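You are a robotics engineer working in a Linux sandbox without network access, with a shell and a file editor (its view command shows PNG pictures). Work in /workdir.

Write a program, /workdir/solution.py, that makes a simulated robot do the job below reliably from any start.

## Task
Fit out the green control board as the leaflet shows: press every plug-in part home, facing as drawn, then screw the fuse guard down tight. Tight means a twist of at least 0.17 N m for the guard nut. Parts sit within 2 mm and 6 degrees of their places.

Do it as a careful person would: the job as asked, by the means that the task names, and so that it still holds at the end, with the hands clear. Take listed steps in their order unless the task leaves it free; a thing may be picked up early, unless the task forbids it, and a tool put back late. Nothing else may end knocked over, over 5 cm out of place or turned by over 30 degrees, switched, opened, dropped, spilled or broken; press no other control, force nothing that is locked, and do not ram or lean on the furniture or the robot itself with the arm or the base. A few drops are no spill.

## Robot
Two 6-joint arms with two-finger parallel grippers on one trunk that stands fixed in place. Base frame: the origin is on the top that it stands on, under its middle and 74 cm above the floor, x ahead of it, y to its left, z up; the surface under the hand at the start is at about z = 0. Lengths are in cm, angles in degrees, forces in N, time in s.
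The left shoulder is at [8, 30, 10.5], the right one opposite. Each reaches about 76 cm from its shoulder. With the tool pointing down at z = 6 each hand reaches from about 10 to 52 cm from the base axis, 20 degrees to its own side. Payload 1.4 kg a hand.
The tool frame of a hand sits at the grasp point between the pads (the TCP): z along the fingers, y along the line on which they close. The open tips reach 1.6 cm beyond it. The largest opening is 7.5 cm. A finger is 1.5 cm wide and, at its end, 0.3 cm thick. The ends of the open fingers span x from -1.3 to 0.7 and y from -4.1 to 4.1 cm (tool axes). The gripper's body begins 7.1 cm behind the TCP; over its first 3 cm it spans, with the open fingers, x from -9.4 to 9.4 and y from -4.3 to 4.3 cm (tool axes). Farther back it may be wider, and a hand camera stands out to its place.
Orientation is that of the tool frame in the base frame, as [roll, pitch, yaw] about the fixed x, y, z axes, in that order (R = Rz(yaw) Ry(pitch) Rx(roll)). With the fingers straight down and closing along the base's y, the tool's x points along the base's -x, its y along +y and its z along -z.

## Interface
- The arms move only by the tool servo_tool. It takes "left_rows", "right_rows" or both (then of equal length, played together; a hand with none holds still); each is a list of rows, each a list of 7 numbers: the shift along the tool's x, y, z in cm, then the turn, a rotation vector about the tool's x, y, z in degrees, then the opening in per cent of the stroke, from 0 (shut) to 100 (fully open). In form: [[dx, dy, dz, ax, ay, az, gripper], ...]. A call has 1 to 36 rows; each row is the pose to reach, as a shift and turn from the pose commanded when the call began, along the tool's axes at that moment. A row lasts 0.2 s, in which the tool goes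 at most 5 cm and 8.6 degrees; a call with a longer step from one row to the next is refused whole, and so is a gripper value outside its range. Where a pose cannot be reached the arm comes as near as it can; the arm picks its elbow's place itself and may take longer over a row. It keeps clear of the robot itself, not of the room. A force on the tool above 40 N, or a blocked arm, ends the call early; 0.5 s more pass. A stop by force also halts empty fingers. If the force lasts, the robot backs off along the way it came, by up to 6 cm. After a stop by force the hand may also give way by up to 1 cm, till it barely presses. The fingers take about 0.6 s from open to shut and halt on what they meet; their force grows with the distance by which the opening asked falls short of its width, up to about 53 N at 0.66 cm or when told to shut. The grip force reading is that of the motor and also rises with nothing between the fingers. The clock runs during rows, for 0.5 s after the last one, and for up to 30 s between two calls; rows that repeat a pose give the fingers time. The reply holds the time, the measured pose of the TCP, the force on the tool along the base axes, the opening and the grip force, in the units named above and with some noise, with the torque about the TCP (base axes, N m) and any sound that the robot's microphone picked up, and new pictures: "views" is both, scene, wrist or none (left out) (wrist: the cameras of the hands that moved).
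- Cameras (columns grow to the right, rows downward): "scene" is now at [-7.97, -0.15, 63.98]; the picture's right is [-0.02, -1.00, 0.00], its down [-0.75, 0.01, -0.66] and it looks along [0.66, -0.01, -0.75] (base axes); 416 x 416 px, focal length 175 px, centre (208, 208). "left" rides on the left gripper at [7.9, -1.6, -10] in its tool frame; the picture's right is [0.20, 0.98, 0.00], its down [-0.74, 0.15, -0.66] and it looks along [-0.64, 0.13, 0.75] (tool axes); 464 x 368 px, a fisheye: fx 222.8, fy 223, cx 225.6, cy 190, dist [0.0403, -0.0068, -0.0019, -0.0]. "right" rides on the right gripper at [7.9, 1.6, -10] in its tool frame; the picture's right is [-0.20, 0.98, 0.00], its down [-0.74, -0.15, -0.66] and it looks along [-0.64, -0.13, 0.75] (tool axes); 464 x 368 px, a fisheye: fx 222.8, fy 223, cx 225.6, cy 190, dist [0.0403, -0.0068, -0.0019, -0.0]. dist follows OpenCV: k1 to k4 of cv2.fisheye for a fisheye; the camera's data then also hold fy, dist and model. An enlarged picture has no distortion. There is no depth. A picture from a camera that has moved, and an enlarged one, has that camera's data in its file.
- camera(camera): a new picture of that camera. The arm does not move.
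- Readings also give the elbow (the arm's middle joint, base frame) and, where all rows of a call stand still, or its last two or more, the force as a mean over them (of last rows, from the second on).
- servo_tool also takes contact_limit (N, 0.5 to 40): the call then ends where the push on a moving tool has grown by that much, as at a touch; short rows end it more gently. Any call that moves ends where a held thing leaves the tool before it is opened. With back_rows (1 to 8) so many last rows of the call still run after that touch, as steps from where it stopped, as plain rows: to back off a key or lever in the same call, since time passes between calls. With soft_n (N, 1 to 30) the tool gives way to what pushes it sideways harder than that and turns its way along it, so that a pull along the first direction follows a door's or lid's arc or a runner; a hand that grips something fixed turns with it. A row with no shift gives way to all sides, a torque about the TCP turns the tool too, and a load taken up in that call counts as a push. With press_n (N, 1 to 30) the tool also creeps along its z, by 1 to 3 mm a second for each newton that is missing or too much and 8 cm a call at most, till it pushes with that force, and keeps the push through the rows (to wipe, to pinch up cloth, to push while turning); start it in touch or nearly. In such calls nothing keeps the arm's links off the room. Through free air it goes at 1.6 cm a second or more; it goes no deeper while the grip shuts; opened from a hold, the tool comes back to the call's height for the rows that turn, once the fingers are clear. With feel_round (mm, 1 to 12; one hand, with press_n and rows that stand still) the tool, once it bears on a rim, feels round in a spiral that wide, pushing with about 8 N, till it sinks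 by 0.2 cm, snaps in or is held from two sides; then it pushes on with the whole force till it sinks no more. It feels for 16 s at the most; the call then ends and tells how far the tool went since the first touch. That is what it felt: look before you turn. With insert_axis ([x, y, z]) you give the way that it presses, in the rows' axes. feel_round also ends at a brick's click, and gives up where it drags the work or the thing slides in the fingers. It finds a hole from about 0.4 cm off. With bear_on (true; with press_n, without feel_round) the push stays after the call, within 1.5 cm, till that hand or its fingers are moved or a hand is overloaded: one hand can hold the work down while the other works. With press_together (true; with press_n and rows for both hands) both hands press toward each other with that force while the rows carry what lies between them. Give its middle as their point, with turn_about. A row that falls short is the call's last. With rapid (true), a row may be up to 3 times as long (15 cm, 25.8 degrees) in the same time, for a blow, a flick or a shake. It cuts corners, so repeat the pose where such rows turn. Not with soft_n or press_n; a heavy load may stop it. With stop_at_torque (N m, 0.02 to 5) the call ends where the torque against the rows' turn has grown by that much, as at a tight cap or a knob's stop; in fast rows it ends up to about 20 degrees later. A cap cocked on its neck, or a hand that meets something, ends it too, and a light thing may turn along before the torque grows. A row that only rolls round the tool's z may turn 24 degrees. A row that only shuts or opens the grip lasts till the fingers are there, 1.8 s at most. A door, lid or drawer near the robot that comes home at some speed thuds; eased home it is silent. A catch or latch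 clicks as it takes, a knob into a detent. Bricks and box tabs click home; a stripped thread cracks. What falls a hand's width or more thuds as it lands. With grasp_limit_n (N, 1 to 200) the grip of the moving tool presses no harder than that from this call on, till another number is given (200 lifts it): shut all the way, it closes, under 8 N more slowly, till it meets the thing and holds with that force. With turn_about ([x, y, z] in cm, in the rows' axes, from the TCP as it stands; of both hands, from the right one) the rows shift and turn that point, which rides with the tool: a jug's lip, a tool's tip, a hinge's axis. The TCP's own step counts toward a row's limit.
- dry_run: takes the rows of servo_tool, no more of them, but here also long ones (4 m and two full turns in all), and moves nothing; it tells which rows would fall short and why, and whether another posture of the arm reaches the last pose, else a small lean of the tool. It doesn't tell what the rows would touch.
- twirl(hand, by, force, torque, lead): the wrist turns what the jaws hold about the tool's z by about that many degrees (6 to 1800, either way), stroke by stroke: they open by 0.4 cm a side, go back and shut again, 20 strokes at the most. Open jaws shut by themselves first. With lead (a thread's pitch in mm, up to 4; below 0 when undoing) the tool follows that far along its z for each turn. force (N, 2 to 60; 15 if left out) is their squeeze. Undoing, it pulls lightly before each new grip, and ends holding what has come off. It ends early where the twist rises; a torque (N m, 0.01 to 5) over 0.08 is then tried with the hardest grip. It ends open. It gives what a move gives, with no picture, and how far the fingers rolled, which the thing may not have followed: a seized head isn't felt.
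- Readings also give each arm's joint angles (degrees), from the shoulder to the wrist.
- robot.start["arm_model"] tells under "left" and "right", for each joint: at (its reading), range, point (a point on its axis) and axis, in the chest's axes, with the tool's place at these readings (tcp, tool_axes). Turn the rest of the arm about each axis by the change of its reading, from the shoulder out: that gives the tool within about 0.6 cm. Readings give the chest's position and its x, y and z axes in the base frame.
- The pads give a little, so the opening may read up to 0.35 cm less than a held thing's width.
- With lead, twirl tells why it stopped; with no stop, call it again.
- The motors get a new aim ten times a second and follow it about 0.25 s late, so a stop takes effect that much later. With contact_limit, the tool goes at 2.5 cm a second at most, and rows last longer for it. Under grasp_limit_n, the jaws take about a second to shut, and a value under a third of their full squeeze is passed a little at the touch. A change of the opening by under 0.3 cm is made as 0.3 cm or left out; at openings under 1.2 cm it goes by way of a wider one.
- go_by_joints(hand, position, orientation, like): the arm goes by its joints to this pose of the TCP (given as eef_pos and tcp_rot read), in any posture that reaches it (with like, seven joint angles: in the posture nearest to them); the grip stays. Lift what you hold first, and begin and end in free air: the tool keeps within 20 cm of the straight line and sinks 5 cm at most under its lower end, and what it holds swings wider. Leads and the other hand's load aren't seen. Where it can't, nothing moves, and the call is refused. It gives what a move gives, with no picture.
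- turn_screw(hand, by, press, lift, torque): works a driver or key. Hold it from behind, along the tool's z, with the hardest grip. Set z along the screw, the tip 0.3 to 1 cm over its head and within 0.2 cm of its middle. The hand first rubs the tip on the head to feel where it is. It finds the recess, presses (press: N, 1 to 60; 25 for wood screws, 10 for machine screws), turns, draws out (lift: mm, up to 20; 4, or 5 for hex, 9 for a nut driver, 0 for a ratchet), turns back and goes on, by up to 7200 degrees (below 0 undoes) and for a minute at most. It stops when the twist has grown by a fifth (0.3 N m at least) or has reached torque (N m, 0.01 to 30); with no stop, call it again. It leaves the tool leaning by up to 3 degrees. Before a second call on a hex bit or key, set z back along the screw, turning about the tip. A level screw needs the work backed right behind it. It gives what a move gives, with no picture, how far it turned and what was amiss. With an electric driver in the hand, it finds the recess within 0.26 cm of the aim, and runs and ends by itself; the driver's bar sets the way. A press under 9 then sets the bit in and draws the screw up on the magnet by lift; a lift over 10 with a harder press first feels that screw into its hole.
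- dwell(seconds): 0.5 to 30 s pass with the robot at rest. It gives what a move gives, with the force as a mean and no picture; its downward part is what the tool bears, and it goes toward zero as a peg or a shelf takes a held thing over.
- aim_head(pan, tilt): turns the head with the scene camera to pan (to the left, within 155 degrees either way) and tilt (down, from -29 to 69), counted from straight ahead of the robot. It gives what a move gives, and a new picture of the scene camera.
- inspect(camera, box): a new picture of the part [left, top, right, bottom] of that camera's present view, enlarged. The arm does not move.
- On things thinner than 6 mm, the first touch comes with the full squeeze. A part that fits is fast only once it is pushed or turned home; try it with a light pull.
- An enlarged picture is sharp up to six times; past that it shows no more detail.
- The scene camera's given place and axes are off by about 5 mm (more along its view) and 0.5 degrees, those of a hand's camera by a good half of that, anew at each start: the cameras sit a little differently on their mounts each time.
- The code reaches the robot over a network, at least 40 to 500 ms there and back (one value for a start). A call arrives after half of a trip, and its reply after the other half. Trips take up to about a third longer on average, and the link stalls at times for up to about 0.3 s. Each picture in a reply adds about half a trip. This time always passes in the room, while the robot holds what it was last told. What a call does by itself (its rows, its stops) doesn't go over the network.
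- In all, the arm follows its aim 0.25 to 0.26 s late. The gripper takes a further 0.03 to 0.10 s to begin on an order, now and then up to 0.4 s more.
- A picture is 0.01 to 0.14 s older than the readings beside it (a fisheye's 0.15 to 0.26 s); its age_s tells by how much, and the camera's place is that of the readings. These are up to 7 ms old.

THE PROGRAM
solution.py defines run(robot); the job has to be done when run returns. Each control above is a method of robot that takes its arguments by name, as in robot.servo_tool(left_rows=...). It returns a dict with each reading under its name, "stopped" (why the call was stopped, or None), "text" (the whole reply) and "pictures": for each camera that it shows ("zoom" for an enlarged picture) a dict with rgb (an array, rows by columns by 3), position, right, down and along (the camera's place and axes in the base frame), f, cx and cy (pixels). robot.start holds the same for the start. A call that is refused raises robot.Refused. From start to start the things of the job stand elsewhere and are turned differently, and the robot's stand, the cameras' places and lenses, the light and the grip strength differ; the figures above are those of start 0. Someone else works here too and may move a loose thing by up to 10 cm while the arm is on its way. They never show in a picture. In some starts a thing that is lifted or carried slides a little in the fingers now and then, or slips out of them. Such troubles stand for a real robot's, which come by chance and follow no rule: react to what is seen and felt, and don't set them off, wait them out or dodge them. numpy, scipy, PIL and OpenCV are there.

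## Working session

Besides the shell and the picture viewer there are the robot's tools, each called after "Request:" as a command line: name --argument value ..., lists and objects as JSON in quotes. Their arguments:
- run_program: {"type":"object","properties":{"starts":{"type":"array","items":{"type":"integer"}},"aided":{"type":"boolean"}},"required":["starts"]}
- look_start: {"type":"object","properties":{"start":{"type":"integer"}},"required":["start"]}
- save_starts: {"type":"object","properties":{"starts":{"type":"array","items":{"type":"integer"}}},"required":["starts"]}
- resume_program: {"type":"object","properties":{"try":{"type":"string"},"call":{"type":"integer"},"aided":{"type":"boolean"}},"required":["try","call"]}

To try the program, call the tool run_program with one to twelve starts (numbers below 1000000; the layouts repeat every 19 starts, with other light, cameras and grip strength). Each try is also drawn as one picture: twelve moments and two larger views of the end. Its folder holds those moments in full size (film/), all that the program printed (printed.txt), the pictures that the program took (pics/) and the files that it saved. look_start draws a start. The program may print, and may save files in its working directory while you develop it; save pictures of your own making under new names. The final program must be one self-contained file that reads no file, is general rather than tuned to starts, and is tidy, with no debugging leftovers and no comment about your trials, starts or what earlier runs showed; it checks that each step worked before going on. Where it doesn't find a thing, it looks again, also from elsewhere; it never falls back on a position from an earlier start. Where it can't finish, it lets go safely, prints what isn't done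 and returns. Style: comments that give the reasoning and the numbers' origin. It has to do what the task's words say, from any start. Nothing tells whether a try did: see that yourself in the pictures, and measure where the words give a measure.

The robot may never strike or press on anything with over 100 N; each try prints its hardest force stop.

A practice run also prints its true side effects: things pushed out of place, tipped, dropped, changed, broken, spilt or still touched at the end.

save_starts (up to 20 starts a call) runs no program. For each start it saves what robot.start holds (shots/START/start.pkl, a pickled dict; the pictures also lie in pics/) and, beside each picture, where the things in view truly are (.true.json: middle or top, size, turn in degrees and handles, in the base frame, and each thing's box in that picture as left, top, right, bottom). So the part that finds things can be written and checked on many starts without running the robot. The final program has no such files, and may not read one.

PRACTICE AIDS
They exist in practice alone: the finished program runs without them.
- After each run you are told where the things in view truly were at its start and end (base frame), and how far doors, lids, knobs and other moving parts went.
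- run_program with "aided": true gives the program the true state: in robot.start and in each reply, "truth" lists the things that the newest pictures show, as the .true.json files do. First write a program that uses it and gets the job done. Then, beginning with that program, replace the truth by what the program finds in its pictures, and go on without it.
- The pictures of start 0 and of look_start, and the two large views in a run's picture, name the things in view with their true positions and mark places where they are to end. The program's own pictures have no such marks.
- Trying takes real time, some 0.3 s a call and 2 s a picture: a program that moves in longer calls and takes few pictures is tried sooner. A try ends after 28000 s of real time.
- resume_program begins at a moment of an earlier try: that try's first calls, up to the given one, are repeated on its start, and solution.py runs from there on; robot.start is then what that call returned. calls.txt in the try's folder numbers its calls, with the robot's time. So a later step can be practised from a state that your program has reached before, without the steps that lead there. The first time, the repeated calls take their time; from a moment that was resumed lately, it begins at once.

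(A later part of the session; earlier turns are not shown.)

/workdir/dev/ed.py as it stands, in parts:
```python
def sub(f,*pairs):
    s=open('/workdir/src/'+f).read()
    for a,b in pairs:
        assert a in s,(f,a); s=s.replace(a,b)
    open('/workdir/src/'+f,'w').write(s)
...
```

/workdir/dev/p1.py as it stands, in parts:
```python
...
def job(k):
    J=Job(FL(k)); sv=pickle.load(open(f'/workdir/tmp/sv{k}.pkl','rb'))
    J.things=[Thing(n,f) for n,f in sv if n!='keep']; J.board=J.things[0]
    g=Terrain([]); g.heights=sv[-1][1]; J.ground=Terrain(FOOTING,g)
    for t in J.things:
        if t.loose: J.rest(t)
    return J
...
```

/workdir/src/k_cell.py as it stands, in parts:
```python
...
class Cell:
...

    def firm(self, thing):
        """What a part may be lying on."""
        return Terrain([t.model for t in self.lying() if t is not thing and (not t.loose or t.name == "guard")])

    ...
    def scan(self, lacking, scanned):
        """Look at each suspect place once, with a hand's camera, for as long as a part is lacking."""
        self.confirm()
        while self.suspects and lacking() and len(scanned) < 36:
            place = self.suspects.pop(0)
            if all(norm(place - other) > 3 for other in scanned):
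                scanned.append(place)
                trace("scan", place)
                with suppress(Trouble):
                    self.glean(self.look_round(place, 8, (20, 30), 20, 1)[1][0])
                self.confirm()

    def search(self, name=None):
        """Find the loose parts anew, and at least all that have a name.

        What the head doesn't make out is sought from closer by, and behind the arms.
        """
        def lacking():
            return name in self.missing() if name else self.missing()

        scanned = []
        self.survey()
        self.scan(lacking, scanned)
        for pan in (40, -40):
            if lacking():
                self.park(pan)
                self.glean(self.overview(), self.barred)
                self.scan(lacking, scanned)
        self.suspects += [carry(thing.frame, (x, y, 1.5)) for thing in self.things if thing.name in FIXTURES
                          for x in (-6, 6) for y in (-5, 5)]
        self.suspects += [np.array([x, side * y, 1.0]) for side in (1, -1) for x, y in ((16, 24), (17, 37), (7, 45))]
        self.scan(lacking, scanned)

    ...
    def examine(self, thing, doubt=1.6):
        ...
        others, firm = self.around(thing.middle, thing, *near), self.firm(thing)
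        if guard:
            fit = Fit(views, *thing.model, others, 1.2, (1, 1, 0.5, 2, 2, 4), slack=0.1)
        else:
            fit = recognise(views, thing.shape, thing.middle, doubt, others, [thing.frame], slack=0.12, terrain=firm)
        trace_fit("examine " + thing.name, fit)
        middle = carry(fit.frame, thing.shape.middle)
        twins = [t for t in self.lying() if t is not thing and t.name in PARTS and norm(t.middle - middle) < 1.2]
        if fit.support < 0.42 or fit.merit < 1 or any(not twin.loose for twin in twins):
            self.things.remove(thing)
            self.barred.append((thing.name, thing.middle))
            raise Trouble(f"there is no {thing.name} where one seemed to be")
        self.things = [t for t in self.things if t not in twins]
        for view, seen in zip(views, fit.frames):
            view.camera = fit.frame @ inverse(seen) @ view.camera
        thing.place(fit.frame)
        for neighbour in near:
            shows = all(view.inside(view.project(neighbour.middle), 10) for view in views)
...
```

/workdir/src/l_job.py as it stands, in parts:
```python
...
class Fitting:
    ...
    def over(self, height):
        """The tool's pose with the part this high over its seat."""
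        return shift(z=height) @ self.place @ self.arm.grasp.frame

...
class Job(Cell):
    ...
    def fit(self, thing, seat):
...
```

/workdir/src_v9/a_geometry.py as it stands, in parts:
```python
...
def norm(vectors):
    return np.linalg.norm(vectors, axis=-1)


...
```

```bash
cd /workdir/dev; cat > /tmp/e.py <<'EOF'
from ed import *
sub('k_cell.py',
('''        if fit.support < 0.42 or fit.merit < 1 or any(not twin.loose for twin in twins):
''','''        # Either its edges or its colours have to bear a part out. The leaflet's drawings of parts do so too.
        shows = fit.support > 0.42 and fit.merit > 1 or fit.support > 0.3 and fit.merit > 2
        if not shows or self.off_limits(middle) or any(not twin.loose for twin in twins):
'''),
('''    def firm(self, thing):
''','''    def off_limits(self, place):
        """Whether a place lies on or behind a big thing that belongs to other work."""
        return self.ground.over(place, 0.1) < -9

    def firm(self, thing):
'''),
('''            if all(norm(place - other) > 3 for other in scanned):
''','''            if not self.off_limits(place) and all(norm(place - other) > 3 for other in scanned):
'''),
('''        self.scan(lacking, scanned)

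    # ------------------------------------------------------------------ seeing from a hand
''','''        self.scan(lacking, scanned)
        if lacking():
            # A part may have been wrongly taken for false.
            self.barred = []

    # ------------------------------------------------------------------ seeing from a hand
'''))
EOF
PYTHONPATH=.:$PYTHONPATH python /tmp/e.py; cat p1.py | head -40; cat > /tmp/q.py <<'EOF'
from show import *
from p1 import job
J=job(16)
for p in [(55.8,-37,1),(54,-36,1),(52,-35,1),(50,-33,1)]: print(p,J.ground.over(np.array(p,float),0.1))
EOF
PYTHONPATH=.:$PYTHONPATH python /tmp/q.py; grep -a "green fuse" ../runs/028_start168/log.txt | grep -a "survey" | cut -c1-200 | tail -12
```

```text
# offline planner check on surveyed layouts
from eng import *
class FL:
    def __init__(s,k): s.reply=pickle.load(open(f'/workdir/shots/{k}/start.pkl','rb')); s.start=s.reply
def job(k):
    J=Job(FL(k)); sv=pickle.load(open(f'/workdir/tmp/sv{k}.pkl','rb'))
    J.things=[Thing(n,f) for n,f in sv if n!='keep']; J.board=J.things[0]
    g=Terrain([]); g.heights=sv[-1][1]; J.ground=Terrain(FOOTING,g)
    for t in J.things:
        if t.loose: J.rest(t)
    return J
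def check(k):
    J=job(k); out=[]
    for name,seat in STEPS:
        L=[t for t in J.things if t.name==name and t.loose]
        if not L: out.append(name[:4]+':none'); continue
        thing=sorted(L,key=lambda t:J.board.distance(t.middle))[0]
        seats=seat@thing.shape.alike; seats=seats[::2] if len(seats)>2 else seats
        holds=grasps(name); terrain=J.terrain(thing)
        starts={a:pick_costs(a,thing,holds,terrain) for a in J.arms}
        ends={a:seat_costs(a,name,J.board.frame@seats,holds,terrain)[0] for a in J.arms}
        chain,_=J.workable(thing,holds,chains(holds,starts,ends),terrain)
        s=min(v.min() for v in starts.values()); e=min(v.min() for v in ends.values())
        pts=carry(J.board.frame@seat,skin(thing.shape)); blk=min([(t.distance(pts),t.name) for t in J.things if t.loose and t is not thing]+[(9,'')])
        out.append('%s:%s%s%s%s'%(name[:4],len(chain) if chain else 'NO','' if s<3 else '(p%.0f)'%s,'' if e<3 else '(s%.0f)'%e,'' if blk[0]>1 else '[%s %.1f]'%(blk[1][:6],blk[0])))
        thing.frame,thing.loose=J.board.frame@seat,False
    print(k,*out,flush=True)
if __name__=='__main__':
    for k in map(int,sys.argv[1:]): check(k)
(55.8, -37, 1) -10.63
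(54, -36, 1) -3.4299999999999997
(52, -35, 1) 1.0
(50, -33, 1) 1.0
 451 c271 survey guard [ 36.7 -50.4   2.3] radio [ 18.4 -19.2   1.3] relay [ 43.8 -16.5   1.6] blue fuse [ 5.6 -6.9  1.2] nut [ 21.6 -49.    0.7] arming plug [21.7 -9.   0.9] nut [ 46.6 -38.    0.8] r
 459 c274 survey guard [ 36.7 -50.4   2.3] radio [ 18.4 -19.2   1.3] relay [ 43.8 -16.5   1.6] blue fuse [ 5.6 -6.9  1.2] nut [ 21.6 -49.    0.7] arming plug [21.7 -9.   0.9] nut [ 46.6 -38.    0.8] r
 470 c281 survey guard [ 36.7 -50.4   2.3] radio [ 18.4 -19.2   1.3] relay [ 43.8 -16.5   1.6] blue fuse [ 5.6 -6.9  1.2] nut [ 21.6 -49.    0.7] arming plug [21.7 -9.   0.9] nut [ 46.6 -38.    0.8] r
 476 c284 survey guard [ 36.7 -50.4   2.3] radio [ 18.4 -19.2   1.3] relay [ 43.8 -16.5   1.6] blue fuse [ 5.6 -6.9  1.2] nut [ 21.6 -49.    0.7] arming plug [21.7 -9.   0.9] nut [ 46.6 -38.    0.8] r
 478 c286 survey guard [ 36.7 -50.4   2.3] radio [ 18.4 -19.2   1.3] relay [ 43.8 -16.5   1.6] blue fuse [ 5.6 -6.9  1.2] nut [ 21.6 -49.    0.7] arming plug [21.7 -9.   0.9] nut [ 46.6 -38.    0.8] r
 507 c302 survey guard [ 36.7 -50.5   2.3] relay [ 43.8 -16.5   1.6] radio [ 18.4 -19.2   1.3] blue fuse [ 5.6 -6.9  1.1] relay [22.  -2.8  1.7] nut [ 21.6 -49.    0.8] arming plug [21.7 -9.   0.9] nu
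 552 c319 survey guard [ 36.7 -50.5   2.3] radio [ 18.4 -19.2   1.3] relay [ 43.8 -16.5   1.6] blue fuse [ 5.6 -6.9  1. ] nut [ 21.6 -49.    0.8] relay [22.  -2.8  1.7] standoff [ 25.3 -62.    1.8] ar
 595 c336 survey guard [ 36.7 -50.5   2.3] radio [ 18.4 -19.2   1.3] relay [ 43.8 -16.5   1.6] blue fuse [ 5.6 -6.9  1.2] relay [22.  -2.8  1.7] nut [ 21.6 -49.    0.8] arming plug [21.7 -9.   0.9] nu
 640 c353 survey guard [ 36.5 -50.2   2.5] radio [ 18.4 -19.2   1.3] relay [ 43.8 -16.5   1.6] blue fuse [ 5.6 -6.9  1.1] standoff [ 25.3 -62.    1.8] relay [22.  -2.8  1.7] nut [ 21.6 -49.    0.8] nu
 686 c370 survey guard [ 36.5 -50.2   2.5] radio [ 18.4 -19.2   1.3] relay [ 43.8 -16.5   1.6] blue fuse [ 5.6 -6.9  1.1] arming plug [21.7 -9.   0.9] nut [ 21.6 -49.    0.8] nut [ 46.6 -38.    0.8] r
 730 c387 survey guard [ 36.7 -50.5   2.3] radio [ 18.4 -19.2   1.3] relay [ 43.8 -16.5   1.6] blue fuse [ 5.6 -6.9  1.2] relay [22.  -2.8  1.7] standoff [ 25.3 -62.    1.8] nut [ 46.6 -38.    0.8] nu
 775 c406 survey guard [ 36.5 -50.2   2.5] relay [ 43.8 -16.5   1.6] radio [ 18.4 -19.2   1.3] blue fuse [ 5.6 -6.9  1.2] relay [22.  -2.8  1.7] nut [ 21.6 -49.    0.8] nut [ 46.6 -38.    0.8] arming 
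```

```bash
cd /workdir/dev; sed -i 's/return self.ground.over(place, 0.1) < -9/return self.ground.over(place, 0.1) < -6/' ../src/k_cell.py; python build.py 4500; python lint.py | head; cp -r ../src ../src_v10
```

```text
3086 lines
unused: []
unused methods/attrs: []
unknown attrs: ['environ', 'equations', 'write', 'flush', 'makedirs', 'start', 'Refused', 'time', 'sleep', 'dump_traceback', '_exit', 'process_time', 'catch_warnings', 'simplefilter', 'Thread', 'format_exc', 'format_exception']
unused local trace_off {'off'}
long lines [2064, 2266, 2412, 2438, 2834, 3038, 3040, 3042, 3048, 3049, 3051, 3065, 3068, 3083]
```

Request:
run_program --starts '[187,178,180,153]'

```text
start 187: the program ran to its end; ended at 2367 s after 1067 calls; force stops 0; side effects: none; picture: runs/029_start187/film.png
truly, at the start (base frame, cm): white standoff middle [25.4, -62.1, 1.7], turned -111.0 degrees; white standoff middle [45.8, -33.4, 1.7], turned -151.0 degrees; fuse guard middle [36.6, -50.4, 2.3], turned -90.0 degrees; yellow fuse middle [45.5, -24.0, 0.5], turned -156.0 degrees; green fuse middle [33.1, -0.4, 1.7], turned 89.0 degrees; orange fuse middle [54.4, 15.5, 0.5], turned -145.0 degrees; blue fuse middle [5.5, -7.1, 0.5], turned -29.0 degrees; driver module middle [45.1, -20.9, 1.4], turned 101.0 degrees; driver module middle [30.8, -6.8, 2.1], turned 134.0 degrees; driver module middle [20.2, 13.1, 1.4], turned 37.0 degrees; cube relay middle [21.8, -2.9, 1.7], turned 28.0 degrees; cube relay middle [43.7, -16.4, 1.7], turned -89.0 degrees; processor module middle [53.5, 6.3, 1.1], turned 47.0 degrees; radio module middle [18.4, -19.3, 1.1], turned 123.0 degrees; arming plug middle [21.6, -9.1, 0.7], turned 133.0 degrees; guard nut middle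 [46.6, -38.0, 0.8], turned 128.0 degrees
truly, at the end (base frame, cm): white standoff middle [36.7, -32.4, 3.1], turned -32.0 degrees; fuse guard middle [36.7, -23.5, 5.0], turned 90.0 degrees; green fuse middle [36.7, -21.7, 3.0], turned 90.0 degrees; orange fuse middle [36.7, -25.4, 3.0], turned 90.0 degrees; driver module middle [31.5, -19.0, 2.9], turned -89.0 degrees; driver module middle [31.5, -23.1, 3.0], turned -91.0 degrees; cube relay middle [31.5, -32.3, 3.3], turned -90.0 degrees; cube relay middle [31.5, -27.5, 3.3], turned -90.0 degrees; processor module middle [26.3, -16.9, 2.7], turned -90.0 degrees; radio module middle [26.4, -24.3, 3.6], turned -90.0 degrees; arming plug middle [26.3, -31.2, 3.4], turned -90.0 degrees; guard nut middle [36.7, -32.4, 5.9], turned -60.0 degrees
Trouble with the driver: there is no driver where one seemed to be
Trouble with the processor: the fingers don't get round the processor
All parts are fitted, and the nuts are tight.

start 178: the program ran to its end; ended at 2223 s after 1070 calls; force stops 0; side effects: none; picture: runs/029_start178/film.png
truly, at the start (base frame, cm): white standoff middle [24.8, -33.8, 1.7], turned 103.0 degrees; white standoff middle [13.8, -20.5, 1.7], turned -61.0 degrees; fuse guard middle [36.5, -18.5, 2.3], turned -89.0 degrees; yellow fuse middle [23.9, 10.6, 2.1], turned 0.0 degrees; green fuse middle [20.8, 17.3, 1.9], turned 179.0 degrees; orange fuse middle [43.3, 28.8, 1.6], turned 5.0 degrees; blue fuse middle [31.6, 19.5, 1.1], turned 100.0 degrees; driver module middle [45.8, 22.1, 1.4], turned 83.0 degrees; driver module middle [26.2, 20.5, 1.4], turned -81.0 degrees; driver module middle [37.7, 10.8, 1.0], turned -164.0 degrees; cube relay middle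 [16.7, 25.9, 1.7], turned 54.0 degrees; processor module middle [36.3, 48.8, 1.1], turned -24.0 degrees; radio module middle [26.9, 45.1, 1.1], turned 173.0 degrees; arming plug middle [37.8, 6.7, 0.7], turned 54.0 degrees; guard nut middle [39.0, 0.5, 1.1], turned 85.0 degrees; guard nut middle [25.9, -8.5, 1.9], turned 63.0 degrees
truly, at the end (base frame, cm): white standoff middle [31.7, -2.3, 3.1], turned 30.0 degrees; fuse guard middle [31.7, 6.5, 5.0], turned -90.0 degrees; orange fuse middle [31.7, 4.7, 3.0], turned 90.0 degrees; blue fuse middle [31.7, 1.0, 3.0], turned 90.0 degrees; driver module middle [26.5, 11.0, 2.9], turned -90.0 degrees; driver module middle [26.5, 6.8, 3.0], turned -89.0 degrees; driver module middle [26.5, 15.3, 3.0], turned -90.0 degrees; cube relay middle [26.5, 2.5, 3.3], turned -90.0 degrees; cube relay middle [26.5, -2.3, 3.3], turned -90.0 degrees; processor module middle [21.3, 13.1, 2.7], turned -90.0 degrees; radio module middle [21.3, 5.7, 3.5], turned -90.0 degrees; arming plug middle [21.3, -1.1, 3.4], turned -91.0 degrees; guard nut middle [31.7, 15.2, 5.9], turned -14.0 degrees; guard nut middle [31.7, -2.4, 5.9], turned 41.0 degrees
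Trouble with the yellow fuse: the fingers don't get round the yellow fuse
Trouble with the driver: the left arm stopped: stopped in row 7 (left hand): the held thing left the tool; the commanded pose is now the measured one
All parts are fitted, and the nuts are tight.

start 180: the program ran to its end; ended at 2382 s after 978 calls; force stops 0; side effects: none; picture: runs/029_start180/film.png
truly, at the start (base frame, cm): white standoff middle [42.2, -35.2, 1.7], turned 122.0 degrees; white standoff middle [34.5, -45.6, 1.7], turned -112.0 degrees; fuse guard middle [32.3, -31.7, 2.3], turned -101.0 degrees; yellow fuse middle [47.2, 6.8, 0.5], turned -25.0 degrees; green fuse middle [44.6, 11.2, 0.5], turned 177.0 degrees; orange fuse middle [30.8, 18.7, 1.6], turned -35.0 degrees; blue fuse middle [28.3, 22.4, 1.6], turned -31.0 degrees; driver module middle [50.6, 29.0, 1.4], turned 71.0 degrees; driver module middle [24.9, 11.8, 1.4], turned 76.0 degrees; driver module middle [36.7, 34.3, 1.4], turned -8.0 degrees; cube relay middle [29.3, 10.8, 1.6], turned 98.0 degrees; cube relay middle [45.3, -4.0, 1.7], turned -10.0 degrees; processor module middle [19.1, 22.2, 1.1], turned -45.0 degrees; radio module middle [17.7, 9.1, 1.1], turned 6.0 degrees; arming plug middle [48.5, 31.9, 1.3], turned -19.0 degrees; guard nut middle [40.8, -17.4, 0.8], turned 15.0 degrees
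truly, at the end (base frame, cm): white standoff middle [36.7, -12.4, 3.1], turned -48.0 degrees; fuse guard middle [36.7, -3.6, 5.0], turned -90.0 degrees; yellow fuse middle [36.7, 1.9, 3.0], turned -90.0 degrees; green fuse middle [36.7, -1.7, 3.0], turned -90.0 degrees; orange fuse middle [36.7, -5.3, 3.0], turned -90.0 degrees; blue fuse middle [36.7, -8.9, 3.1], turned -90.0 degrees; driver module middle [31.5, -3.1, 2.9], turned -90.0 degrees; driver module middle [31.5, 5.3, 2.9], turned -91.0 degrees; driver module middle [31.5, 1.0, 2.9], turned -90.0 degrees; cube relay middle [31.5, -12.3, 3.3], turned -90.0 degrees; cube relay middle [31.5, -7.5, 3.3], turned -90.0 degrees; processor module middle [26.3, 3.1, 2.8], turned -90.0 degrees; radio module middle [26.3, -4.4, 3.6], turned -90.0 degrees; arming plug middle [26.3, -11.2, 3.4], turned -90.0 degrees; guard nut middle [36.7, 5.3, 5.9], turned 102.0 degrees; guard nut middle [36.7, -12.3, 5.9], turned 147.0 degrees
Trouble with the green fuse: the left arm has no free way
Trouble with the standoff: the standoff hasn't stayed in its seat
All parts are fitted, and the nuts are tight.

start 153: the program ran to its end; ended at 2659 s after 1285 calls; force stops 0; side effects: none; picture: runs/029_start153/film.png
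truly, at the start (base frame, cm): white standoff middle [25.5, -52.3, 1.7], turned 65.0 degrees; fuse guard middle [39.2, -37.8, 2.3], turned -95.0 degrees; yellow fuse middle [41.4, -7.9, 0.5], turned 122.0 degrees; green fuse middle [22.0, 2.6, 1.9], turned 107.0 degrees; orange fuse middle [17.0, 0.9, 1.1], turned 180.0 degrees; blue fuse middle [17.6, -4.3, 1.4], turned -180.0 degrees; driver module middle [15.9, 6.6, 1.4], turned -62.0 degrees; driver module middle [46.6, 16.0, 1.4], turned -54.0 degrees; driver module middle [44.3, 27.6, 1.4], turned -32.0 degrees; cube relay middle [46.6, 9.0, 1.4], turned -141.0 degrees; cube relay middle [14.1, 14.6, 1.7], turned 91.0 degrees; processor module middle [13.8, 23.7, 1.1], turned 117.0 degrees; radio module middle [47.1, 25.0, 1.1], turned -116.0 degrees; arming plug middle [12.9, -5.9, 0.7], turned -76.0 degrees; guard nut middle [16.4, -21.2, 0.8], turned 109.0 degrees; guard nut middle [31.0, -22.3, 1.0], turned 151.0 degrees
truly, at the end (base frame, cm): white standoff middle [31.7, -17.3, 3.1], turned -146.0 degrees; fuse guard middle [31.6, -8.6, 5.0], turned -90.0 degrees; yellow fuse middle [31.7, -3.1, 3.0], turned 90.0 degrees; driver module middle [26.5, 0.2, 3.0], turned -89.0 degrees; driver module middle [26.5, -4.0, 3.0], turned -90.0 degrees; driver module middle [26.5, -8.2, 3.0], turned -90.0 degrees; cube relay middle [26.5, -12.5, 3.3], turned -90.0 degrees; cube relay middle [26.5, -17.3, 3.3], turned -90.0 degrees; processor module middle [21.3, -1.9, 2.7], turned -91.0 degrees; radio module middle [21.3, -9.4, 3.5], turned -90.0 degrees; arming plug middle [21.3, -16.1, 3.4], turned -91.0 degrees; guard nut middle [31.7, -17.4, 5.9], turned 36.0 degrees; guard nut middle [31.7, 0.2,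 5.9], turned -151.0 degrees
Trouble with the yellow fuse: the yellow fuse doesn't go in
Trouble with the yellow fuse: the yellow fuse doesn't go in
Trouble with the standoff: there is no room to pick up the standoff
Trouble with the standoff: there is no room to pick up the standoff
Trouble with the standoff: there is no room to pick up the standoff
Trouble with the standoff: there is no room to pick up the standoff
Trouble with the standoff: there is no room to pick up the standoff
Trouble with the standoff: there is no standoff where one seemed to be
Trouble with the nut: the fingers don't get round the nut
All parts are fitted, and the nuts are tight.
```

View /workdir/runs/029_start187/film.png

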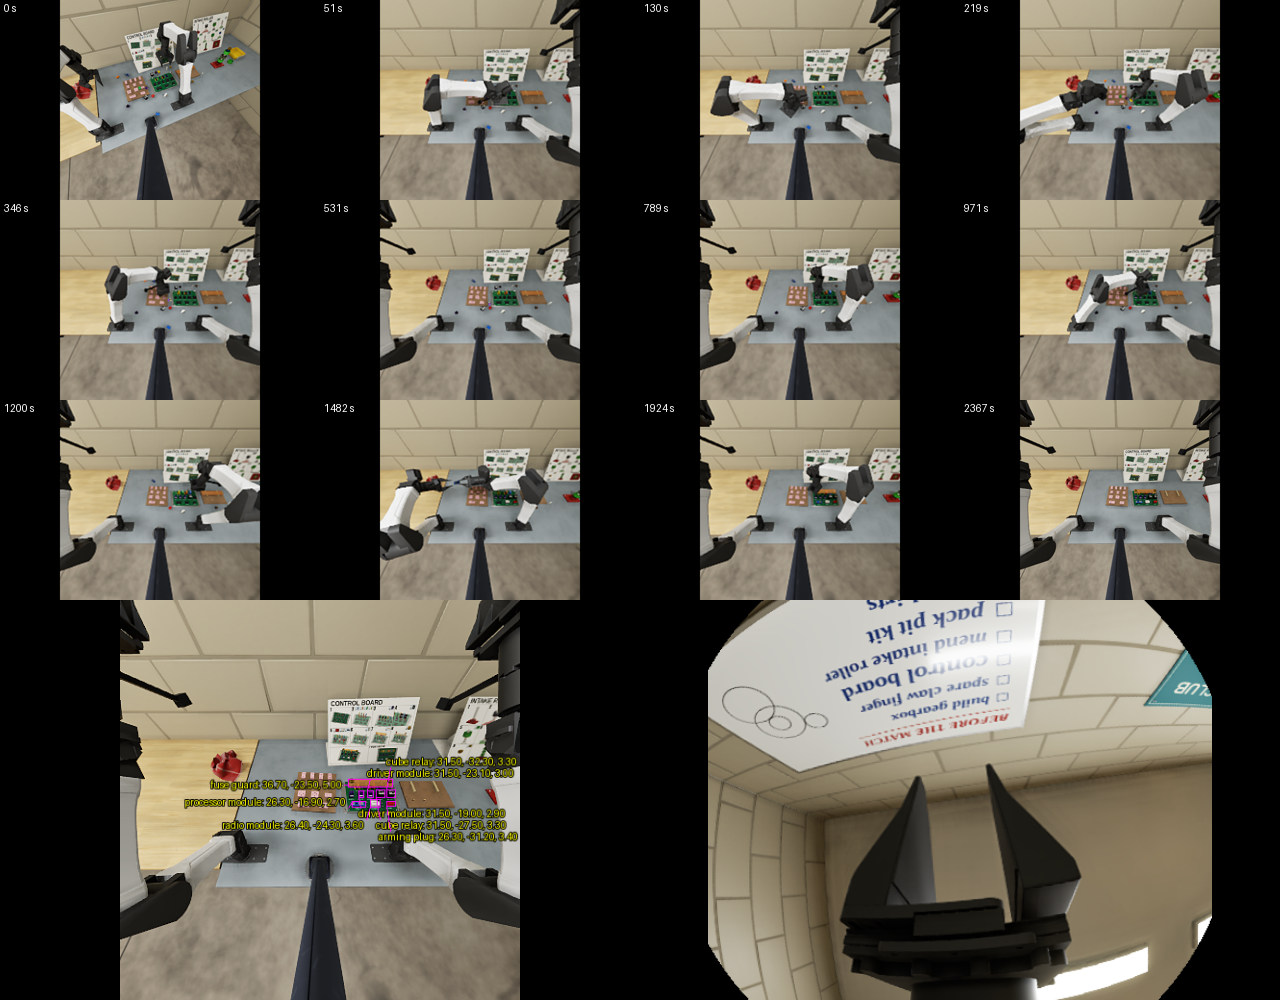

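```bash
cd /workdir; ls runs/029_start187 runs/029_start187/film; for r in 187 178 180 153; do echo == $r; grep -a -E "tighten|twist|winder|seated" runs/029_start$r/log.txt | grep -av "#" | tail -12 | cut -c1-150; done
```

```text
runs/029_start187:
calls.txt
d
film
film.png
log.txt
pics
printed.txt
rec.pkl
solution.py

runs/029_start187/film:
00_0s.png
01_51s.png
02_130s.png
03_219s.png
04_346s.png
05_531s.png
06_789s.png
07_971s.png
08_1200s.png
09_1482s.png
10_1924s.png
11_2367s.png
== 187
2296 c1035 twist 12.00 -0.04 1.23 [-1.5 -0.2 -1.7]
2297 c1036 twist 16.00 0.02 1.12 [-1.8 -0.2  0.3]
2323 c1046 twist 4.00 0.01 1.48 [-2.1  0.6  0.1]
2325 c1047 twist 8.00 0.02 1.14 [-3.2  0.1 -0.3]
2326 c1048 twist 12.00 0.05 0.98 [-3.4  0.6 -0.5]
2328 c1049 twist 16.00 0.03 1.61 [-0.9 -0.8 -1.1]
2353 c1059 twist 4.00 0.12 2.09 [-1.2  0.4 -0.3]
2355 c1060 twist 8.00 0.22 2.32 [-3.2 -0.6 -0.1]
2356 c1061 twist 12.00 0.18 2.83 [-0.5 -1.  -1.3]
2358 c1062 twist 16.00 0.26 2.51 [-3.  -0.8 -0.5]
2359 c1063 twist 20.00 0.29 3.21 [-0.6 -0.3 -1. ]
2363 c1066 seated [ 0.03  0.02 -0.16] [-1.22 -1.11  0.01]
== 178
2178 c1047 twist 8.00 0.01 1.38 [-2.3  1.1 -2. ]
2180 c1048 twist 12.00 -0.02 1.70 [-1.7  0.3 -3.4]
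2181 c1049 twist 16.00 0.00 1.83 [-0.9  0.3 -2. ]
2206 c1059 twist 4.00 0.11 1.88 [ 0.   0.3 -2.2]
2208 c1060 twist 8.00 0.10 1.65 [-2.9  2.2 -1.2]
2209 c1061 twist 12.00 0.09 1.83 [-2.7  1.6  0. ]
2210 c1062 twist 16.00 0.18 1.94 [-2.4  1.  -1.1]
2212 c1063 twist 20.00 0.18 2.07 [-3.9  2.6 -1.4]
2213 c1064 twist 24.00 0.26 2.64 [-1.6  1.6 -0.5]
2215 c1065 twist 28.00 0.26 2.92 [-2.1  1.8 -0.7]
2216 c1066 twist 32.00 0.30 3.02 [-2.4  1.1 -1. ]
2219 c1069 seated [ 0.04  0.01 -0.11] [-3.01  0.24 -0.05]
== 180
2053 c863 seated [-0.02 -0.03  0.04] [ 0.17  0.79 -0.42]
2167 c905 seated [ 0.04 -0.03  0.63] [-0.6   0.87  0.34]
2167 c905 winder right 236.00
2176 c909 seated [-0.01 -0.04  0.57] [-0.3  2.7 -0.3]
2337 c958 twist 4.00 -0.01 1.43 [ 0.1 -1.6 -1.2]
2339 c959 twist 8.00 -0.00 1.15 [-1.2 -1.4 -1.1]
2341 c960 twist 12.00 0.06 1.35 [-1.6 -2.2 -1.5]
2342 c961 twist 16.00 0.03 1.27 [-2.4 -1.6 -1.1]
2368 c971 twist 4.00 0.20 2.39 [-1.5 -1.4 -0.9]
2370 c972 twist 8.00 0.25 2.41 [-2.7 -2.1 -1.7]
2372 c973 twist 12.00 0.29 2.73 [-2.3 -2.4 -1.4]
2376 c976 seated [ 0.01  0.02 -0.16] [ 1.81 -0.39 -0.19]
== 153
2466 c1206 seated [0.   0.02 0.61] [-2.93  1.76  0.02]
2466 c1206 winder right 236.00
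2474 c1210 seated [ 0.05 -0.03  0.59] [ 1.4  -0.4  -0.27]
2615 c1260 twist 4.00 0.00 3.13 [-1.8  2.1 -0.7]
2616 c1261 twist 8.00 -0.02 2.79 [-3.1  1.1  0.3]
2618 c1262 twist 12.00 0.01 2.73 [-1.5  1.3 -1.9]
2619 c1263 twist 16.00 0.02 3.23 [-1.4  1.7 -2.2]
2647 c1277 twist 4.00 0.14 2.20 [-0.3 -1.8 -1.5]
2648 c1278 twist 8.00 0.19 1.65 [-2.1 -2.6 -1. ]
2649 c1279 twist 12.00 0.25 2.28 [-2.3 -2.4 -0.5]
2651 c1280 twist 16.00 0.32 2.56 [-2.2 -3.  -1.7]
2654 c1283 seated [ 0.03  0.01 -0.15] [ 1.   -0.78  0.06]
```

```bash
cd /workdir; for r in 187 178 180 153; do echo == $r; grep -a -E "STEP|TROUBLE|Trouble|nudge |put down|anyhow" runs/029_start$r/log.txt | cut -c1-110 | awk '/STEP/{printf "%s:%s%s ", $1,$4,$NF; next}{print ""; print}' ; echo; done
```

```text
== 187
178:yellow0 312:green0 415:orange0 507:blue0 
 516 c259 nudge blue fuse left [ 5.74 -7.06  0.49] [ 6.91 -4.22  1.84] [-0.52 -0.11 -0.85] [-0.56 -4.25  0.  ]
655:driver0 
 662 c319 TROUBLE there is no driver where one seemed to be
662:driver1 868:driver0 979:driver0 1117:relay0 1168:relay0 1220:arming0 1322:radio0 1431:processor0 
1513 c702 TROUBLE the fingers don't get round the processor
1513:processor1 1598:standoff0 1652:standoff0 1700:guard0 1747:nut0 1982:nut0 
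== 178
195:yellow0 
 222 c130 TROUBLE the fingers don't get round the yellow fuse
222:yellow1 305:green0 401:orange0 501:blue0 604:driver0 
 642 c337 TROUBLE the left arm stopped: stopped in row 7 (left hand): the held thing left the tool; the comman
642:driver1 760:driver0 848:driver0 966:relay0 
 978 c507 anyhow relay left 1.82 [-8.  0.  0.] 1.60
1077:relay0 
1084 c568 anyhow relay left 2.23 [ 0.  0. 20.] 1.30
1145:arming0 1311:radio0 1412:processor0 1483:standoff0 1549:standoff0 1598:guard0 1642:nut0 1963:nut0 
== 180
124:yellow0 255:green0 
 316 c153 TROUBLE the left arm has no free way
316:green1 402:orange0 500:blue0 618:driver0 740:driver0 859:driver0 969:relay0 1081:relay0 1167:arming0 1284:radio0 1386:processor0 1575:standoff0 
1636 c689 TROUBLE the standoff hasn't stayed in its seat
1636:standoff1 1655:standoff0 1722:guard0 1771:nut0 2053:nut0 
2068 c870 nudge nut right [ 19.41 -32.21   1.02] [ 20.13 -30.12   1.86] [-0.13 -0.1  -0.99] [-1.12 -4.2   0.  

== 153
198:yellow0 
 386 c196 TROUBLE the yellow fuse doesn't go in
386:yellow1 
 495 c229 TROUBLE the yellow fuse doesn't go in
495:yellow2 
 498 c231 put down yellow fuse [40.23  3.89  3.64]
625:green0 721:orange0 822:blue0 915:driver0 1019:driver0 1110:driver0 1183:relay0 1257:relay0 1338:arming0 1424:radio0 1520:processor0 
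1527 c743 anyhow processor right 3.84 [  0.   0. -20.] 1.30
1647:standoff0 1697:standoff0 
1707 c838 TROUBLE there is no room to pick up the standoff
1707:standoff1 
1757 c857 TROUBLE there is no room to pick up the standoff
1757:standoff2 
1806 c875 TROUBLE there is no room to pick up the standoff
1806:standoff3 
1857 c894 TROUBLE there is no room to pick up the standoff
1857:standoff4 
1906 c911 TROUBLE there is no room to pick up the standoff
1906:standoff5 
1957 c930 TROUBLE there is no standoff where one seemed to be
1957:standoff6 2087:guard0 2140:nut0 
2166 c1065 TROUBLE the fingers don't get round the nut
2166:nut1 2408:nut0 
```

```bash
cd /workdir; cat src/i_plan.py
```

```text
# ----------------------------------------------------------------------------------------------
# Planning how to hold a part. Costs are in points; a hand-over counts as much as a poor grasp.
# ----------------------------------------------------------------------------------------------

HAND_OVER = 4.0
# The line from a hand's camera to its fingertips, in the tool's frame.
SIGHT = unit([-7.9, 0, 11.6])


@dataclass
class Grasp:
    """One way to hold a part or, with arrays, many."""
    frame: np.ndarray  # the tool's pose in the part's frame
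    centre: np.ndarray  # the middle of what the pads touch, in the part's frame
    width: np.ndarray
    wide: np.ndarray  # the opening to come and go with
    dip: np.ndarray  # how far the tips reach past the nearest point of the part
    cost: np.ndarray

    def __getitem__(self, index):
        return Grasp(*(np.asarray(field)[index] for field in vars(self).values()))

    @staticmethod
    def joined(batches):
        return Grasp(*(np.concatenate(fields) for fields in zip(*(vars(batch).values() for batch in batches))))


def faces(shape, axis):
    """The shape as two pads see it that close along an axis, in cells of a millimetre.

    Gives the cells' places, how far out the shape reaches in each toward either pad, and the same for
    only those faces that may be squeezed: the flats of its body, and not pins, loop or antenna.
    """
    points = skin(shape, 0.09)
    out = np.outer([1, -1], points @ axis)
    firm = np.zeros(out.shape, bool)
    for solid in shape.solids:
        if np.ptp(solid.corners, axis=0).prod() > 0.8:
            inside = (points @ solid.planes[:, :3].T + solid.planes[:, 3]).max(1) < 0.02
            firm |= inside & (out > np.outer([1, -1], solid.corners @ axis).max(1, keepdims=True) - 0.03)
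    plane = swing(Z, axis)[:, :2]
    cells, index = np.unique(np.round(points @ plane / 0.1), axis=0, return_inverse=True)
    reach, flats = np.full((2, 2, len(cells)), -9.0)
    for side in (0, 1):
        np.maximum.at(reach[side], index, out[side])
        np.maximum.at(flats[side], index[firm[side]], out[side, firm[side]])
    return 0.1 * cells @ plane.T, reach, flats


@lru_cache(None)
def grasps(name):
    """All sound ways to hold a part, in steps of 15 degrees and 3 mm."""
    shape, batches = PARTS[name], []
    axes = {"guard": [Y], "nut": [Z] + [r @ X for r in TURNS[1:12:2]]}
    for axis in axes.get("nut" if name == "standoff" else name, [X, Y, Z]):
        cells, reach, flats = faces(shape, axis)
        for flip, tilt in ((flip, tilt) for flip in (1, -1) for tilt in range(0, 360, 15)):
            along = spin(tilt * axis) @ (X if abs(axis[2]) > 0.5 else -Z)
            if name == "guard" and abs(along[2]) < 0.8:
                continue
            rotation = np.column_stack([np.cross(flip * axis, along), flip * axis, along])
            x, z = cells @ rotation[:, 0], cells @ along
            count, step = min(int(np.ptp(x) / 0.6) + 1, 8), max(np.ptp(x) / 20, 0.3)
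            aside, dip = (a.ravel() for a in np.meshgrid(np.arange(-count, count + 1) * step, np.arange(0.7, 2.7, 0.3)))
            tx = shape.middle @ rotation[:, 0] + aside
            # The guard is so long that only what lies near the fingers counts as its nearest point.
            tz = np.where(np.abs(x - tx[:, None]) < (0.6 if name == "guard" else 9), z, 99).min(1) + dip - TIP
            depth = on_pad(x - tx[:, None], z - tz[:, None])
            # Whatever comes within a millimetre of the pads may end up between them.
            outmost = np.where(depth[:, None] > -0.1, reach, -9).max(2)
            touch = (depth > 0) & (flats >= outmost[..., None] - 0.04).all(1)
            weights = touch / np.maximum(touch.sum(1, keepdims=True), 1)
            cx, cz = weights @ x, weights @ z
            # The patch should lie well inside the pad, and be wide enough that the part can't swivel.
            hold = on_pad(cx - tx, cz - tz)
            spread = np.sqrt(np.maximum(weights @ (x * x + z * z) - cx ** 2 - cz ** 2, 0))
            middle = flip * (outmost[:, 0] - outmost[:, 1]) / 2
            centre = np.c_[cx, middle, cz] @ rotation.T
            cost = (10 * np.maximum(0.42 - hold, 0) + 4 * np.maximum(0.45 - spread, 0)
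                    + 0.4 * norm(np.cross(centre - shape.middle, axis)) + 2 * (outmost.sum(1) < 0.6)
                    + 2 * np.maximum(dip - 1.6, 0))  # deep between the fingers, a part lies in their shadow
            batch = Grasp(pose(rotation, np.c_[tx, middle, tz] @ rotation.T), centre, outmost.sum(1),
                          np.maximum(outmost.sum(1) + 0.9, 1.7), dip, cost)
            batches.append(batch[(touch.sum(1) > 8) & (hold > 0.17) & (spread > 0.2)])
    return Grasp.joined(batches)


def likeliest(costs, count, noise=2.0):
    """The indices of some of the cheapest, shuffled a little so that they aren't all alike."""
    order = np.argsort(costs + CHANCE.uniform(0, noise, len(costs)))[:count]
    return order[np.isfinite(costs[order])]


def grasp_costs(arm, frames, holds, terrain, costs, lift):
    """What it costs to have these grasps on a part at the best of some poses, and which pose that is.

    The hand has to be able to back off along its fingers, and to rise by lift. Tips that brush
    what is under them do no harm, so 1.5 mm less room will do there than beside them.
    """
    tools = (frames[:, None] @ holds.frame).reshape(-1, 4, 4)
    costs = np.where(tools[:, 2, 2] < -0.55, costs.ravel(), np.inf)
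    tried = np.flatnonzero(np.isfinite(costs))
    tools, held = tools[tried], holds[tried % len(holds.cost)]
    backed = tools @ pose(None, np.outer(-held.dip - 3, Z))
    joints = arm.joints_for(np.array([tools, backed, shift(z=lift) @ tools]))
    free = arm.leeway(joints).min(0)
    clear = terrain.over(carry(tools, hand_points(ENDS, held.wide)), 0.1).min(-1) > 0
    guess = np.where(clear & (free > 3), costs[tried] + 0.15 * np.maximum(14 - free, 0), np.inf)
    for failure in arm.failures if len(tools) else []:
        far, turned = gap(tools, failure)
        guess += 4 * np.maximum(1 - np.maximum(far / 3, turned / 50), 0)
    best = likeliest(guess, 2000)
    tools, held = tools[best], held[best]
    tips = np.min([terrain.room(carry(tools, hand_points(TIPS, opening)), (0.1, 0.2, 0.3, 0.5), 0.15)
                   for opening in (held.width, held.wide)], 0)
    rest = terrain.room(carry(tools, hand_points(REST, held.wide)), (0.5, 1.2))
    best, tips, rest = (a[(tips > 0.09) & (rest > 0.4)] for a in (best, tips, rest))
    own = Bulk(arm.base, joints[:2, best], 3.0).own_room(terrain).min(0)
    costs = np.full(len(costs), np.inf)
    costs[tried[best]] = np.where(own > 0.45, guess[best] + 16 * (0.5 - tips) ** 2 + 1.2 - rest + 2.5 - own, np.inf)
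    costs = costs.reshape(len(frames), -1)
    return costs.min(0), costs.argmin(0)


def slant(frames, holds):
    """How many degrees the tool leans from straight down."""
    return np.degrees(np.arccos(np.clip(-(frames[:, None] @ holds.frame)[..., 2, 2], -1, 1)))


def pick_costs(arm, thing, holds, terrain):
    frames = thing.frame[None]
    return grasp_costs(arm, frames, holds, terrain, holds.cost + (slant(frames, holds) / 45) ** 2, 3)[0]


def any_pick(arms, thing, terrain, most):
    """The best way to pick a part up at all, as arm, grasp and skew; None if each costs more than most.

    For want of room or reach the hand may come less deep, and askew: the pads square the part up as they close.
    """
    sound, pad, found = grasps(thing.name), np.array([-0.3, 0, 1.1]), []
    points = carry(inverse(sound.frame), skin(thing.shape))
    flats = [np.abs(side * points[..., 1] - sound.width[:, None] / 2) < 0.08 for side in (1, -1)]
    skews = sorted((abs(lean) / 6 + abs(roll) / 12 + 6 * back, lean, roll, back)
                   for lean in (0, 8, -8, 17, -17) for roll in (0, 20, -20) for back in (0, 0.3))
    for cost, lean, roll, back in skews:
        if cost > min([option[0] - 2 for option in found], default=most):
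            break
        skew = turned_about(np.eye(4), spin([lean, 0, roll]), pad)
        # Both pads still have to meet their flats, or the part is flipped away.
        x, _, z = np.moveaxis((points + back * Z - skew[:3, 3]) @ skew[:3, :3], -1, 0)
        bite = np.min([np.where(flat, on_pad(x, z), 0).max(1) for flat in flats], 0)
        holds = replace(sound, frame=sound.frame @ shift(z=-back), wide=sound.wide + np.hypot(lean, roll) / 35,
                        dip=sound.dip - back, cost=sound.cost + cost + 8 * np.maximum(0.45 - bite, 0))[bite > 0.2]
        for arm in arms:
            costs = pick_costs(arm, thing, replace(holds, frame=holds.frame @ skew), terrain)
            found += [(costs[i], arm, holds[i], skew) for i in likeliest(costs, 1, 0.5) if costs[i] < most]
    trace("any pick", thing.name, most, min([option[0] for option in found], default=np.inf))
    return min(found, key=lambda option: option[0])[1:] if found else None


def awkwardness(places):
    """By how many cm places lie too far from both arms, or too near the robot, for a hand to come from any side."""
    reach = np.min([norm(places[..., :2] - base[:2, 3]) for base in BASES.values()], 0)
    return np.maximum([reach - 46, 18 - reach, 15 - norm(places[..., :2]), 5 - places[..., 0]], 0).sum(0)


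def any_nudge(arms, thing, terrain):
    """The best way to push a part 4 cm with shut fingers, toward where it is easier to pick up; None if there is none.

    Gives the arm, the tool's pose behind the part and the shift that it is to make.
    """
    points, lengths = carry(thing.frame, skin(thing.shape)), np.arange(0, 12, 1.5)[:, None]
    floor, ways = points[:, 2].min(), np.array([spin(a * Z) @ X for a in np.arange(0, 360, 7.5)])
    ahead = points + (lengths[..., None] * ways)[:, :, None]
    # It may graze things, but neither run into them nor fall off what it lies on.
    gaps = terrain.over(ahead, -0.3).min(-1)
    free = np.cumprod((gaps > np.minimum(gaps[0], 0) - 0.3) & (terrain.over(ahead, 0.1).min(-1) < 0.5), 0)
    room = sum(terrain.over(ahead, margin).min(-1) > -0.3 for margin in (0.5, 1.2, 2.5))
    badness = awkwardness(ahead.mean(2)) - 1.5 * room
    # A way that only pays after several pushes counts for less.
    gains = (free * (badness[0] - badness))[3:] * np.sqrt(lengths[3] / lengths[3:])
    gains = gains.max(0) + np.minimum(gains[0], 0)
    if gains.max() < 0.5:
        return None
    turns = ROTATIONS[ROTATIONS[:, 2, 2] < -0.55]
    picks, behind = CHANCE.choice(np.flatnonzero(gains >= 0.5), len(turns)), CHANCE.uniform(0.4, 2.2, len(turns))
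    rear = ((thing.middle - points) @ ways.T).max(0)[picks]
    tools = pose(turns, thing.middle - (rear + behind)[:, None] * ways[picks]) @ shift(z=-TIP)
    tools[:, 2, 3] += floor + 0.2 - carry(tools, hand_points(ENDS, 0))[..., 2].min(1)
    pushes, shut = (behind + 3.5)[:, None] * ways[picks], np.zeros(len(tools))
    holds, found = Grasp(tools, tools[:, :3, 3], shut, shut, shut, behind + 1 / turns[:, 2, 2] ** 2 - gains[picks]), []
    for arm in arms:
        costs = holds.cost
        for share, ground in ((0, Terrain([thing.model], terrain)), (0.5, terrain), (1, terrain)):
            moved = replace(holds, frame=pose(None, share * pushes) @ tools)
            costs = grasp_costs(arm, np.eye(4)[None], moved, ground, costs[None], 3)[0]
        found += [(costs[i], arm, tools[i], pushes[i]) for i in likeliest(costs, 1, 0.5)]
    return min(found, key=lambda option: option[0])[1:] if found else None


@lru_cache(None)
def resting_poses(shape):
    """The poses in which a shape lies on the table, over the origin, and rights itself from a tilt of 8 degrees."""
    corners, poses = shape.corners - shape.middle, []
    around = np.array([spin(a * Z) @ X for a in range(0, 360, 3)])
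    for down in unit(np.unique(ConvexHull(corners).equations[:, :3].round(3), axis=0)):
        lying = corners @ swing(down, -Z).T
        height = -lying[:, 2].min()
        if (lying[lying[:, 2] < 0.02 - height] @ around.T).max(0).min() > 0.14 * height:
            poses.append(pose(swing(down, -Z), height * Z) @ shift(*-shape.middle))
    return np.array(poses)


def resting_place(arm, terrain):
    """A pose in which a hand can set its part down: with room round it, in both arms' reach, and best upright."""
    shape, count = arm.held.shape, 4000
    # If the hand can't lay it on a face, it goes down as it hangs under an upright tool, and topples a little.
    hanging = turn(180 * Y) @ inverse(arm.grasp.frame)
    rests = np.array([shift(z=-carry(hanging, shape.corners)[:, 2].min()) @ hanging, *resting_poses(shape)])
    odds = np.where(np.abs(rests[:, 2, 2]) > 0.99, 1, 3 / len(rests))
    odds[0] = 1
    kinds = CHANCE.choice(len(rests), count, p=odds / odds.sum())
    spots = CHANCE.uniform((12, -45, 0), (50, 45, 0), (count, 3))
    turns = Rotation.from_euler("z", CHANCE.uniform(0, 360, (count, 1)), degrees=True).as_matrix()
    frames = pose(turns, spots) @ rests[kinds]
    footprints = carry(frames, skin(shape, 1.5)) * [1, 1, 0]
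    room = sum(terrain.over(footprints, margin).min(1) >= 0 for margin in (1.2, 2.5, 4))
    # Where the fingertips stand out under the part, it has to fall the last bit.
    fall = np.maximum(-carry(frames @ arm.grasp.frame, hand_points(ENDS, arm.grasp.wide))[..., 2].min(1), 0)
    frames[:, 2, 3] += fall + 0.25
    far = np.max([norm(spots[:, :2] - base[:2, 3]) for base in BASES.values()], 0)
    costs = (1.5 * (3 - room) + np.maximum(far - 42, 0) / 4 + np.maximum(18 - spots[:, 0], 0) / 3 + 4 * fall
             + 2 * (frames[:, 2, 2] < 0.9) + 3 * (kinds == 0))
    costs = np.where(room > 0, costs, np.inf)[:, None] + (slant(frames, arm.grasp[None]) / 45) ** 2
    cost, index = grasp_costs(arm, frames, arm.grasp[None], terrain, costs, 3)
    if not np.isfinite(cost[0]):
        raise Trouble(f"there is no free place for the {arm.held.name}")
    return frames[index[0]]


def seat_costs(arm, name, seats, holds, terrain):
    """A push should go along the fingers and through the part's middle."""
    lean = slant(seats, holds)
    costs = holds.cost + (lean / 24) ** 2 + 1.5 * norm(holds.centre[:, :2])
    return grasp_costs(arm, seats, holds, terrain, np.where(lean < 40, costs, np.inf), entry(name) + 2)


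def entry(name):
    """How high over its seat a part is when it first meets its socket or stud."""
    return {"standoff": STUD_TOP - PCB_TOP, "guard": STUD_TOP - PCB_TOP - 3.4,
            "nut": STUD_TOP - PCB_TOP - 3.8}.get(name, -PINS[0])


def pair_costs(first, second):
    """For each of some grasps and each of some others: the cost of having both hands on the part at once."""
    apart = norm(first.centre[:, None] - second.centre)
    i, j = np.nonzero((first.frame[:, :3, 2] @ second.frame[:, :3, 2].T < 0.3) | (apart > 8))
    for points in (ENDS, np.vstack([TIPS, REST])):
        room = np.min([hand_clearance(carry(inverse(a.frame) @ b.frame, hand_points(points, b.width)),
                                      a.width[:, None], a.wide[:, None]).min(-1, initial=9)
                       for a, b in ((first[i], second[j]), (second[j], first[i]))], 0)
        i, j, room = (a[room > 0.17] for a in (i, j, room))
    costs = np.full((len(first.cost), len(second.cost)), np.inf)
    # The hands' cameras place each other best when their lines of sight to the part cross squarely.
    parallel = np.abs(((first.frame[i, :3, :3] @ SIGHT) * (second.frame[j, :3, :3] @ SIGHT)).sum(-1))
    costs[i, j] = HAND_OVER + 14 * np.maximum(0.55 - room, 0) ** 2 + 7 * np.maximum(parallel - 0.7, 0)
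    return costs


def chains(holds, starts, ends):
    """Ways from a first grasp to a last, as lists of (arm, index), the cheapest first.

    starts and ends give each arm's cost for each grasp. A tool can lean only some 35 degrees near
    the table, so a part that lies the wrong way up goes from hand to hand, once or twice.
    """
    found = []
    for arm in starts:
        costs = starts[arm] + ends[arm]
        found += [(costs[i], [(arm, i)]) for i in likeliest(costs, 12, 0.2)]
    for twice in (False, True):
        if min([cost for cost, _ in found], default=99) < (1 + twice) * HAND_OVER + 3:
            break
        for arm in starts:
            first = likeliest(starts[arm], 30 if twice else 80)
            middle = likeliest(holds.cost, 200, 8.0) if twice else likeliest(ends[arm.other], 4000 // max(len(first), 8))
            last = likeliest(ends[arm], 40) if twice else middle
            if not len(first) or not len(last):
                continue
            costs = starts[arm][first, None] + pair_costs(holds[first], holds[middle])
            if twice:
                onward = pair_costs(holds[middle], holds[last]) + ends[arm][last]
                costs += holds.cost[middle] + onward.min(1)
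            else:
                costs += ends[arm.other][middle]
            for i, j in zip(*np.unravel_index(likeliest(costs.ravel(), 25, 0.8), costs.shape)):
                chain = [(arm, first[i]), (arm.other, middle[j])]
                found.append((costs[i, j], chain + [(arm, last[onward[j].argmin()])] if twice else chain))
    return sorted(found, key=lambda pair: pair[0])


ROTATIONS = Rotation.random(30000, CHANCE).as_matrix()


@lru_cache(None)
def offering_poses(arm):
    """Poses of the tool between the arms, low enough that a part which slips doesn't fall far."""
    tools = pose(ROTATIONS, CHANCE.uniform((15, -15, 10), (42, 15, 24), (len(ROTATIONS), 3)))
    return tools[np.minimum(*[arm.leeway(arm.joints_for(tools @ shift(z=z))) for z in (0, -5)]) > 8]


def meeting(arm, offered, taken, terrain):
    """The joint angles at which a hand can offer a part to the other one; None if there are none."""
    tools = offering_poses(arm)
    theirs = tools @ inverse(offered.frame) @ taken.frame
    joints = [arm.joints_for(tools), arm.other.joints_for(theirs),
              arm.other.joints_for(theirs @ shift(z=-taken.dip - 3))]
    free = np.min([a.leeway(j) for a, j in zip((arm, arm.other, arm.other), joints)], 0)
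    costs = np.where(free > 7, 0.1 * np.maximum(22 - free, 0) + 0.08 * tools[:, 2, 3], np.inf)
    for i in likeliest(costs, 25, 0.3):
        giver, taker = Bulk(arm.base, joints[0][i], offered.wide), Bulk(arm.other.base, np.array(joints)[1:, i], taken.wide)
        high = min(giver.points[..., 2].min(), taker.points[..., 2].min()) > CEILING
        if high and giver.room(terrain) > 2 and (taker.room(terrain, giver, hands=False) > 2).all():
            return joints[0][i]
    return None


def lookouts(arm, point, distances, lean, anywhere=False):
    """Joint angles at which the hand's camera sees a point from between two distances, from up to lean off upright.

    Also gives the lines of sight. The point shows clear of the fingers, in the middle of the picture's upper half or
    anywhere in that.
    """
    shown = unit([0, -0.38, 1] + anywhere * CHANCE.uniform(-1, 1, (len(ROTATIONS), 3)) * [0.55, 0.22, 0])
    rays = (ROTATIONS @ shown[..., None])[..., 0]
    steep = -rays[:, 2] > np.cos(np.radians(lean))
    sights = rays[steep] * CHANCE.uniform(*distances, (steep.sum(), 1))
    joints = arm.joints_for(pose(ROTATIONS[steep], point - sights) @ inverse(arm.mount))
    free = arm.leeway(joints) > 6
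    return joints[free], sights[free]
```

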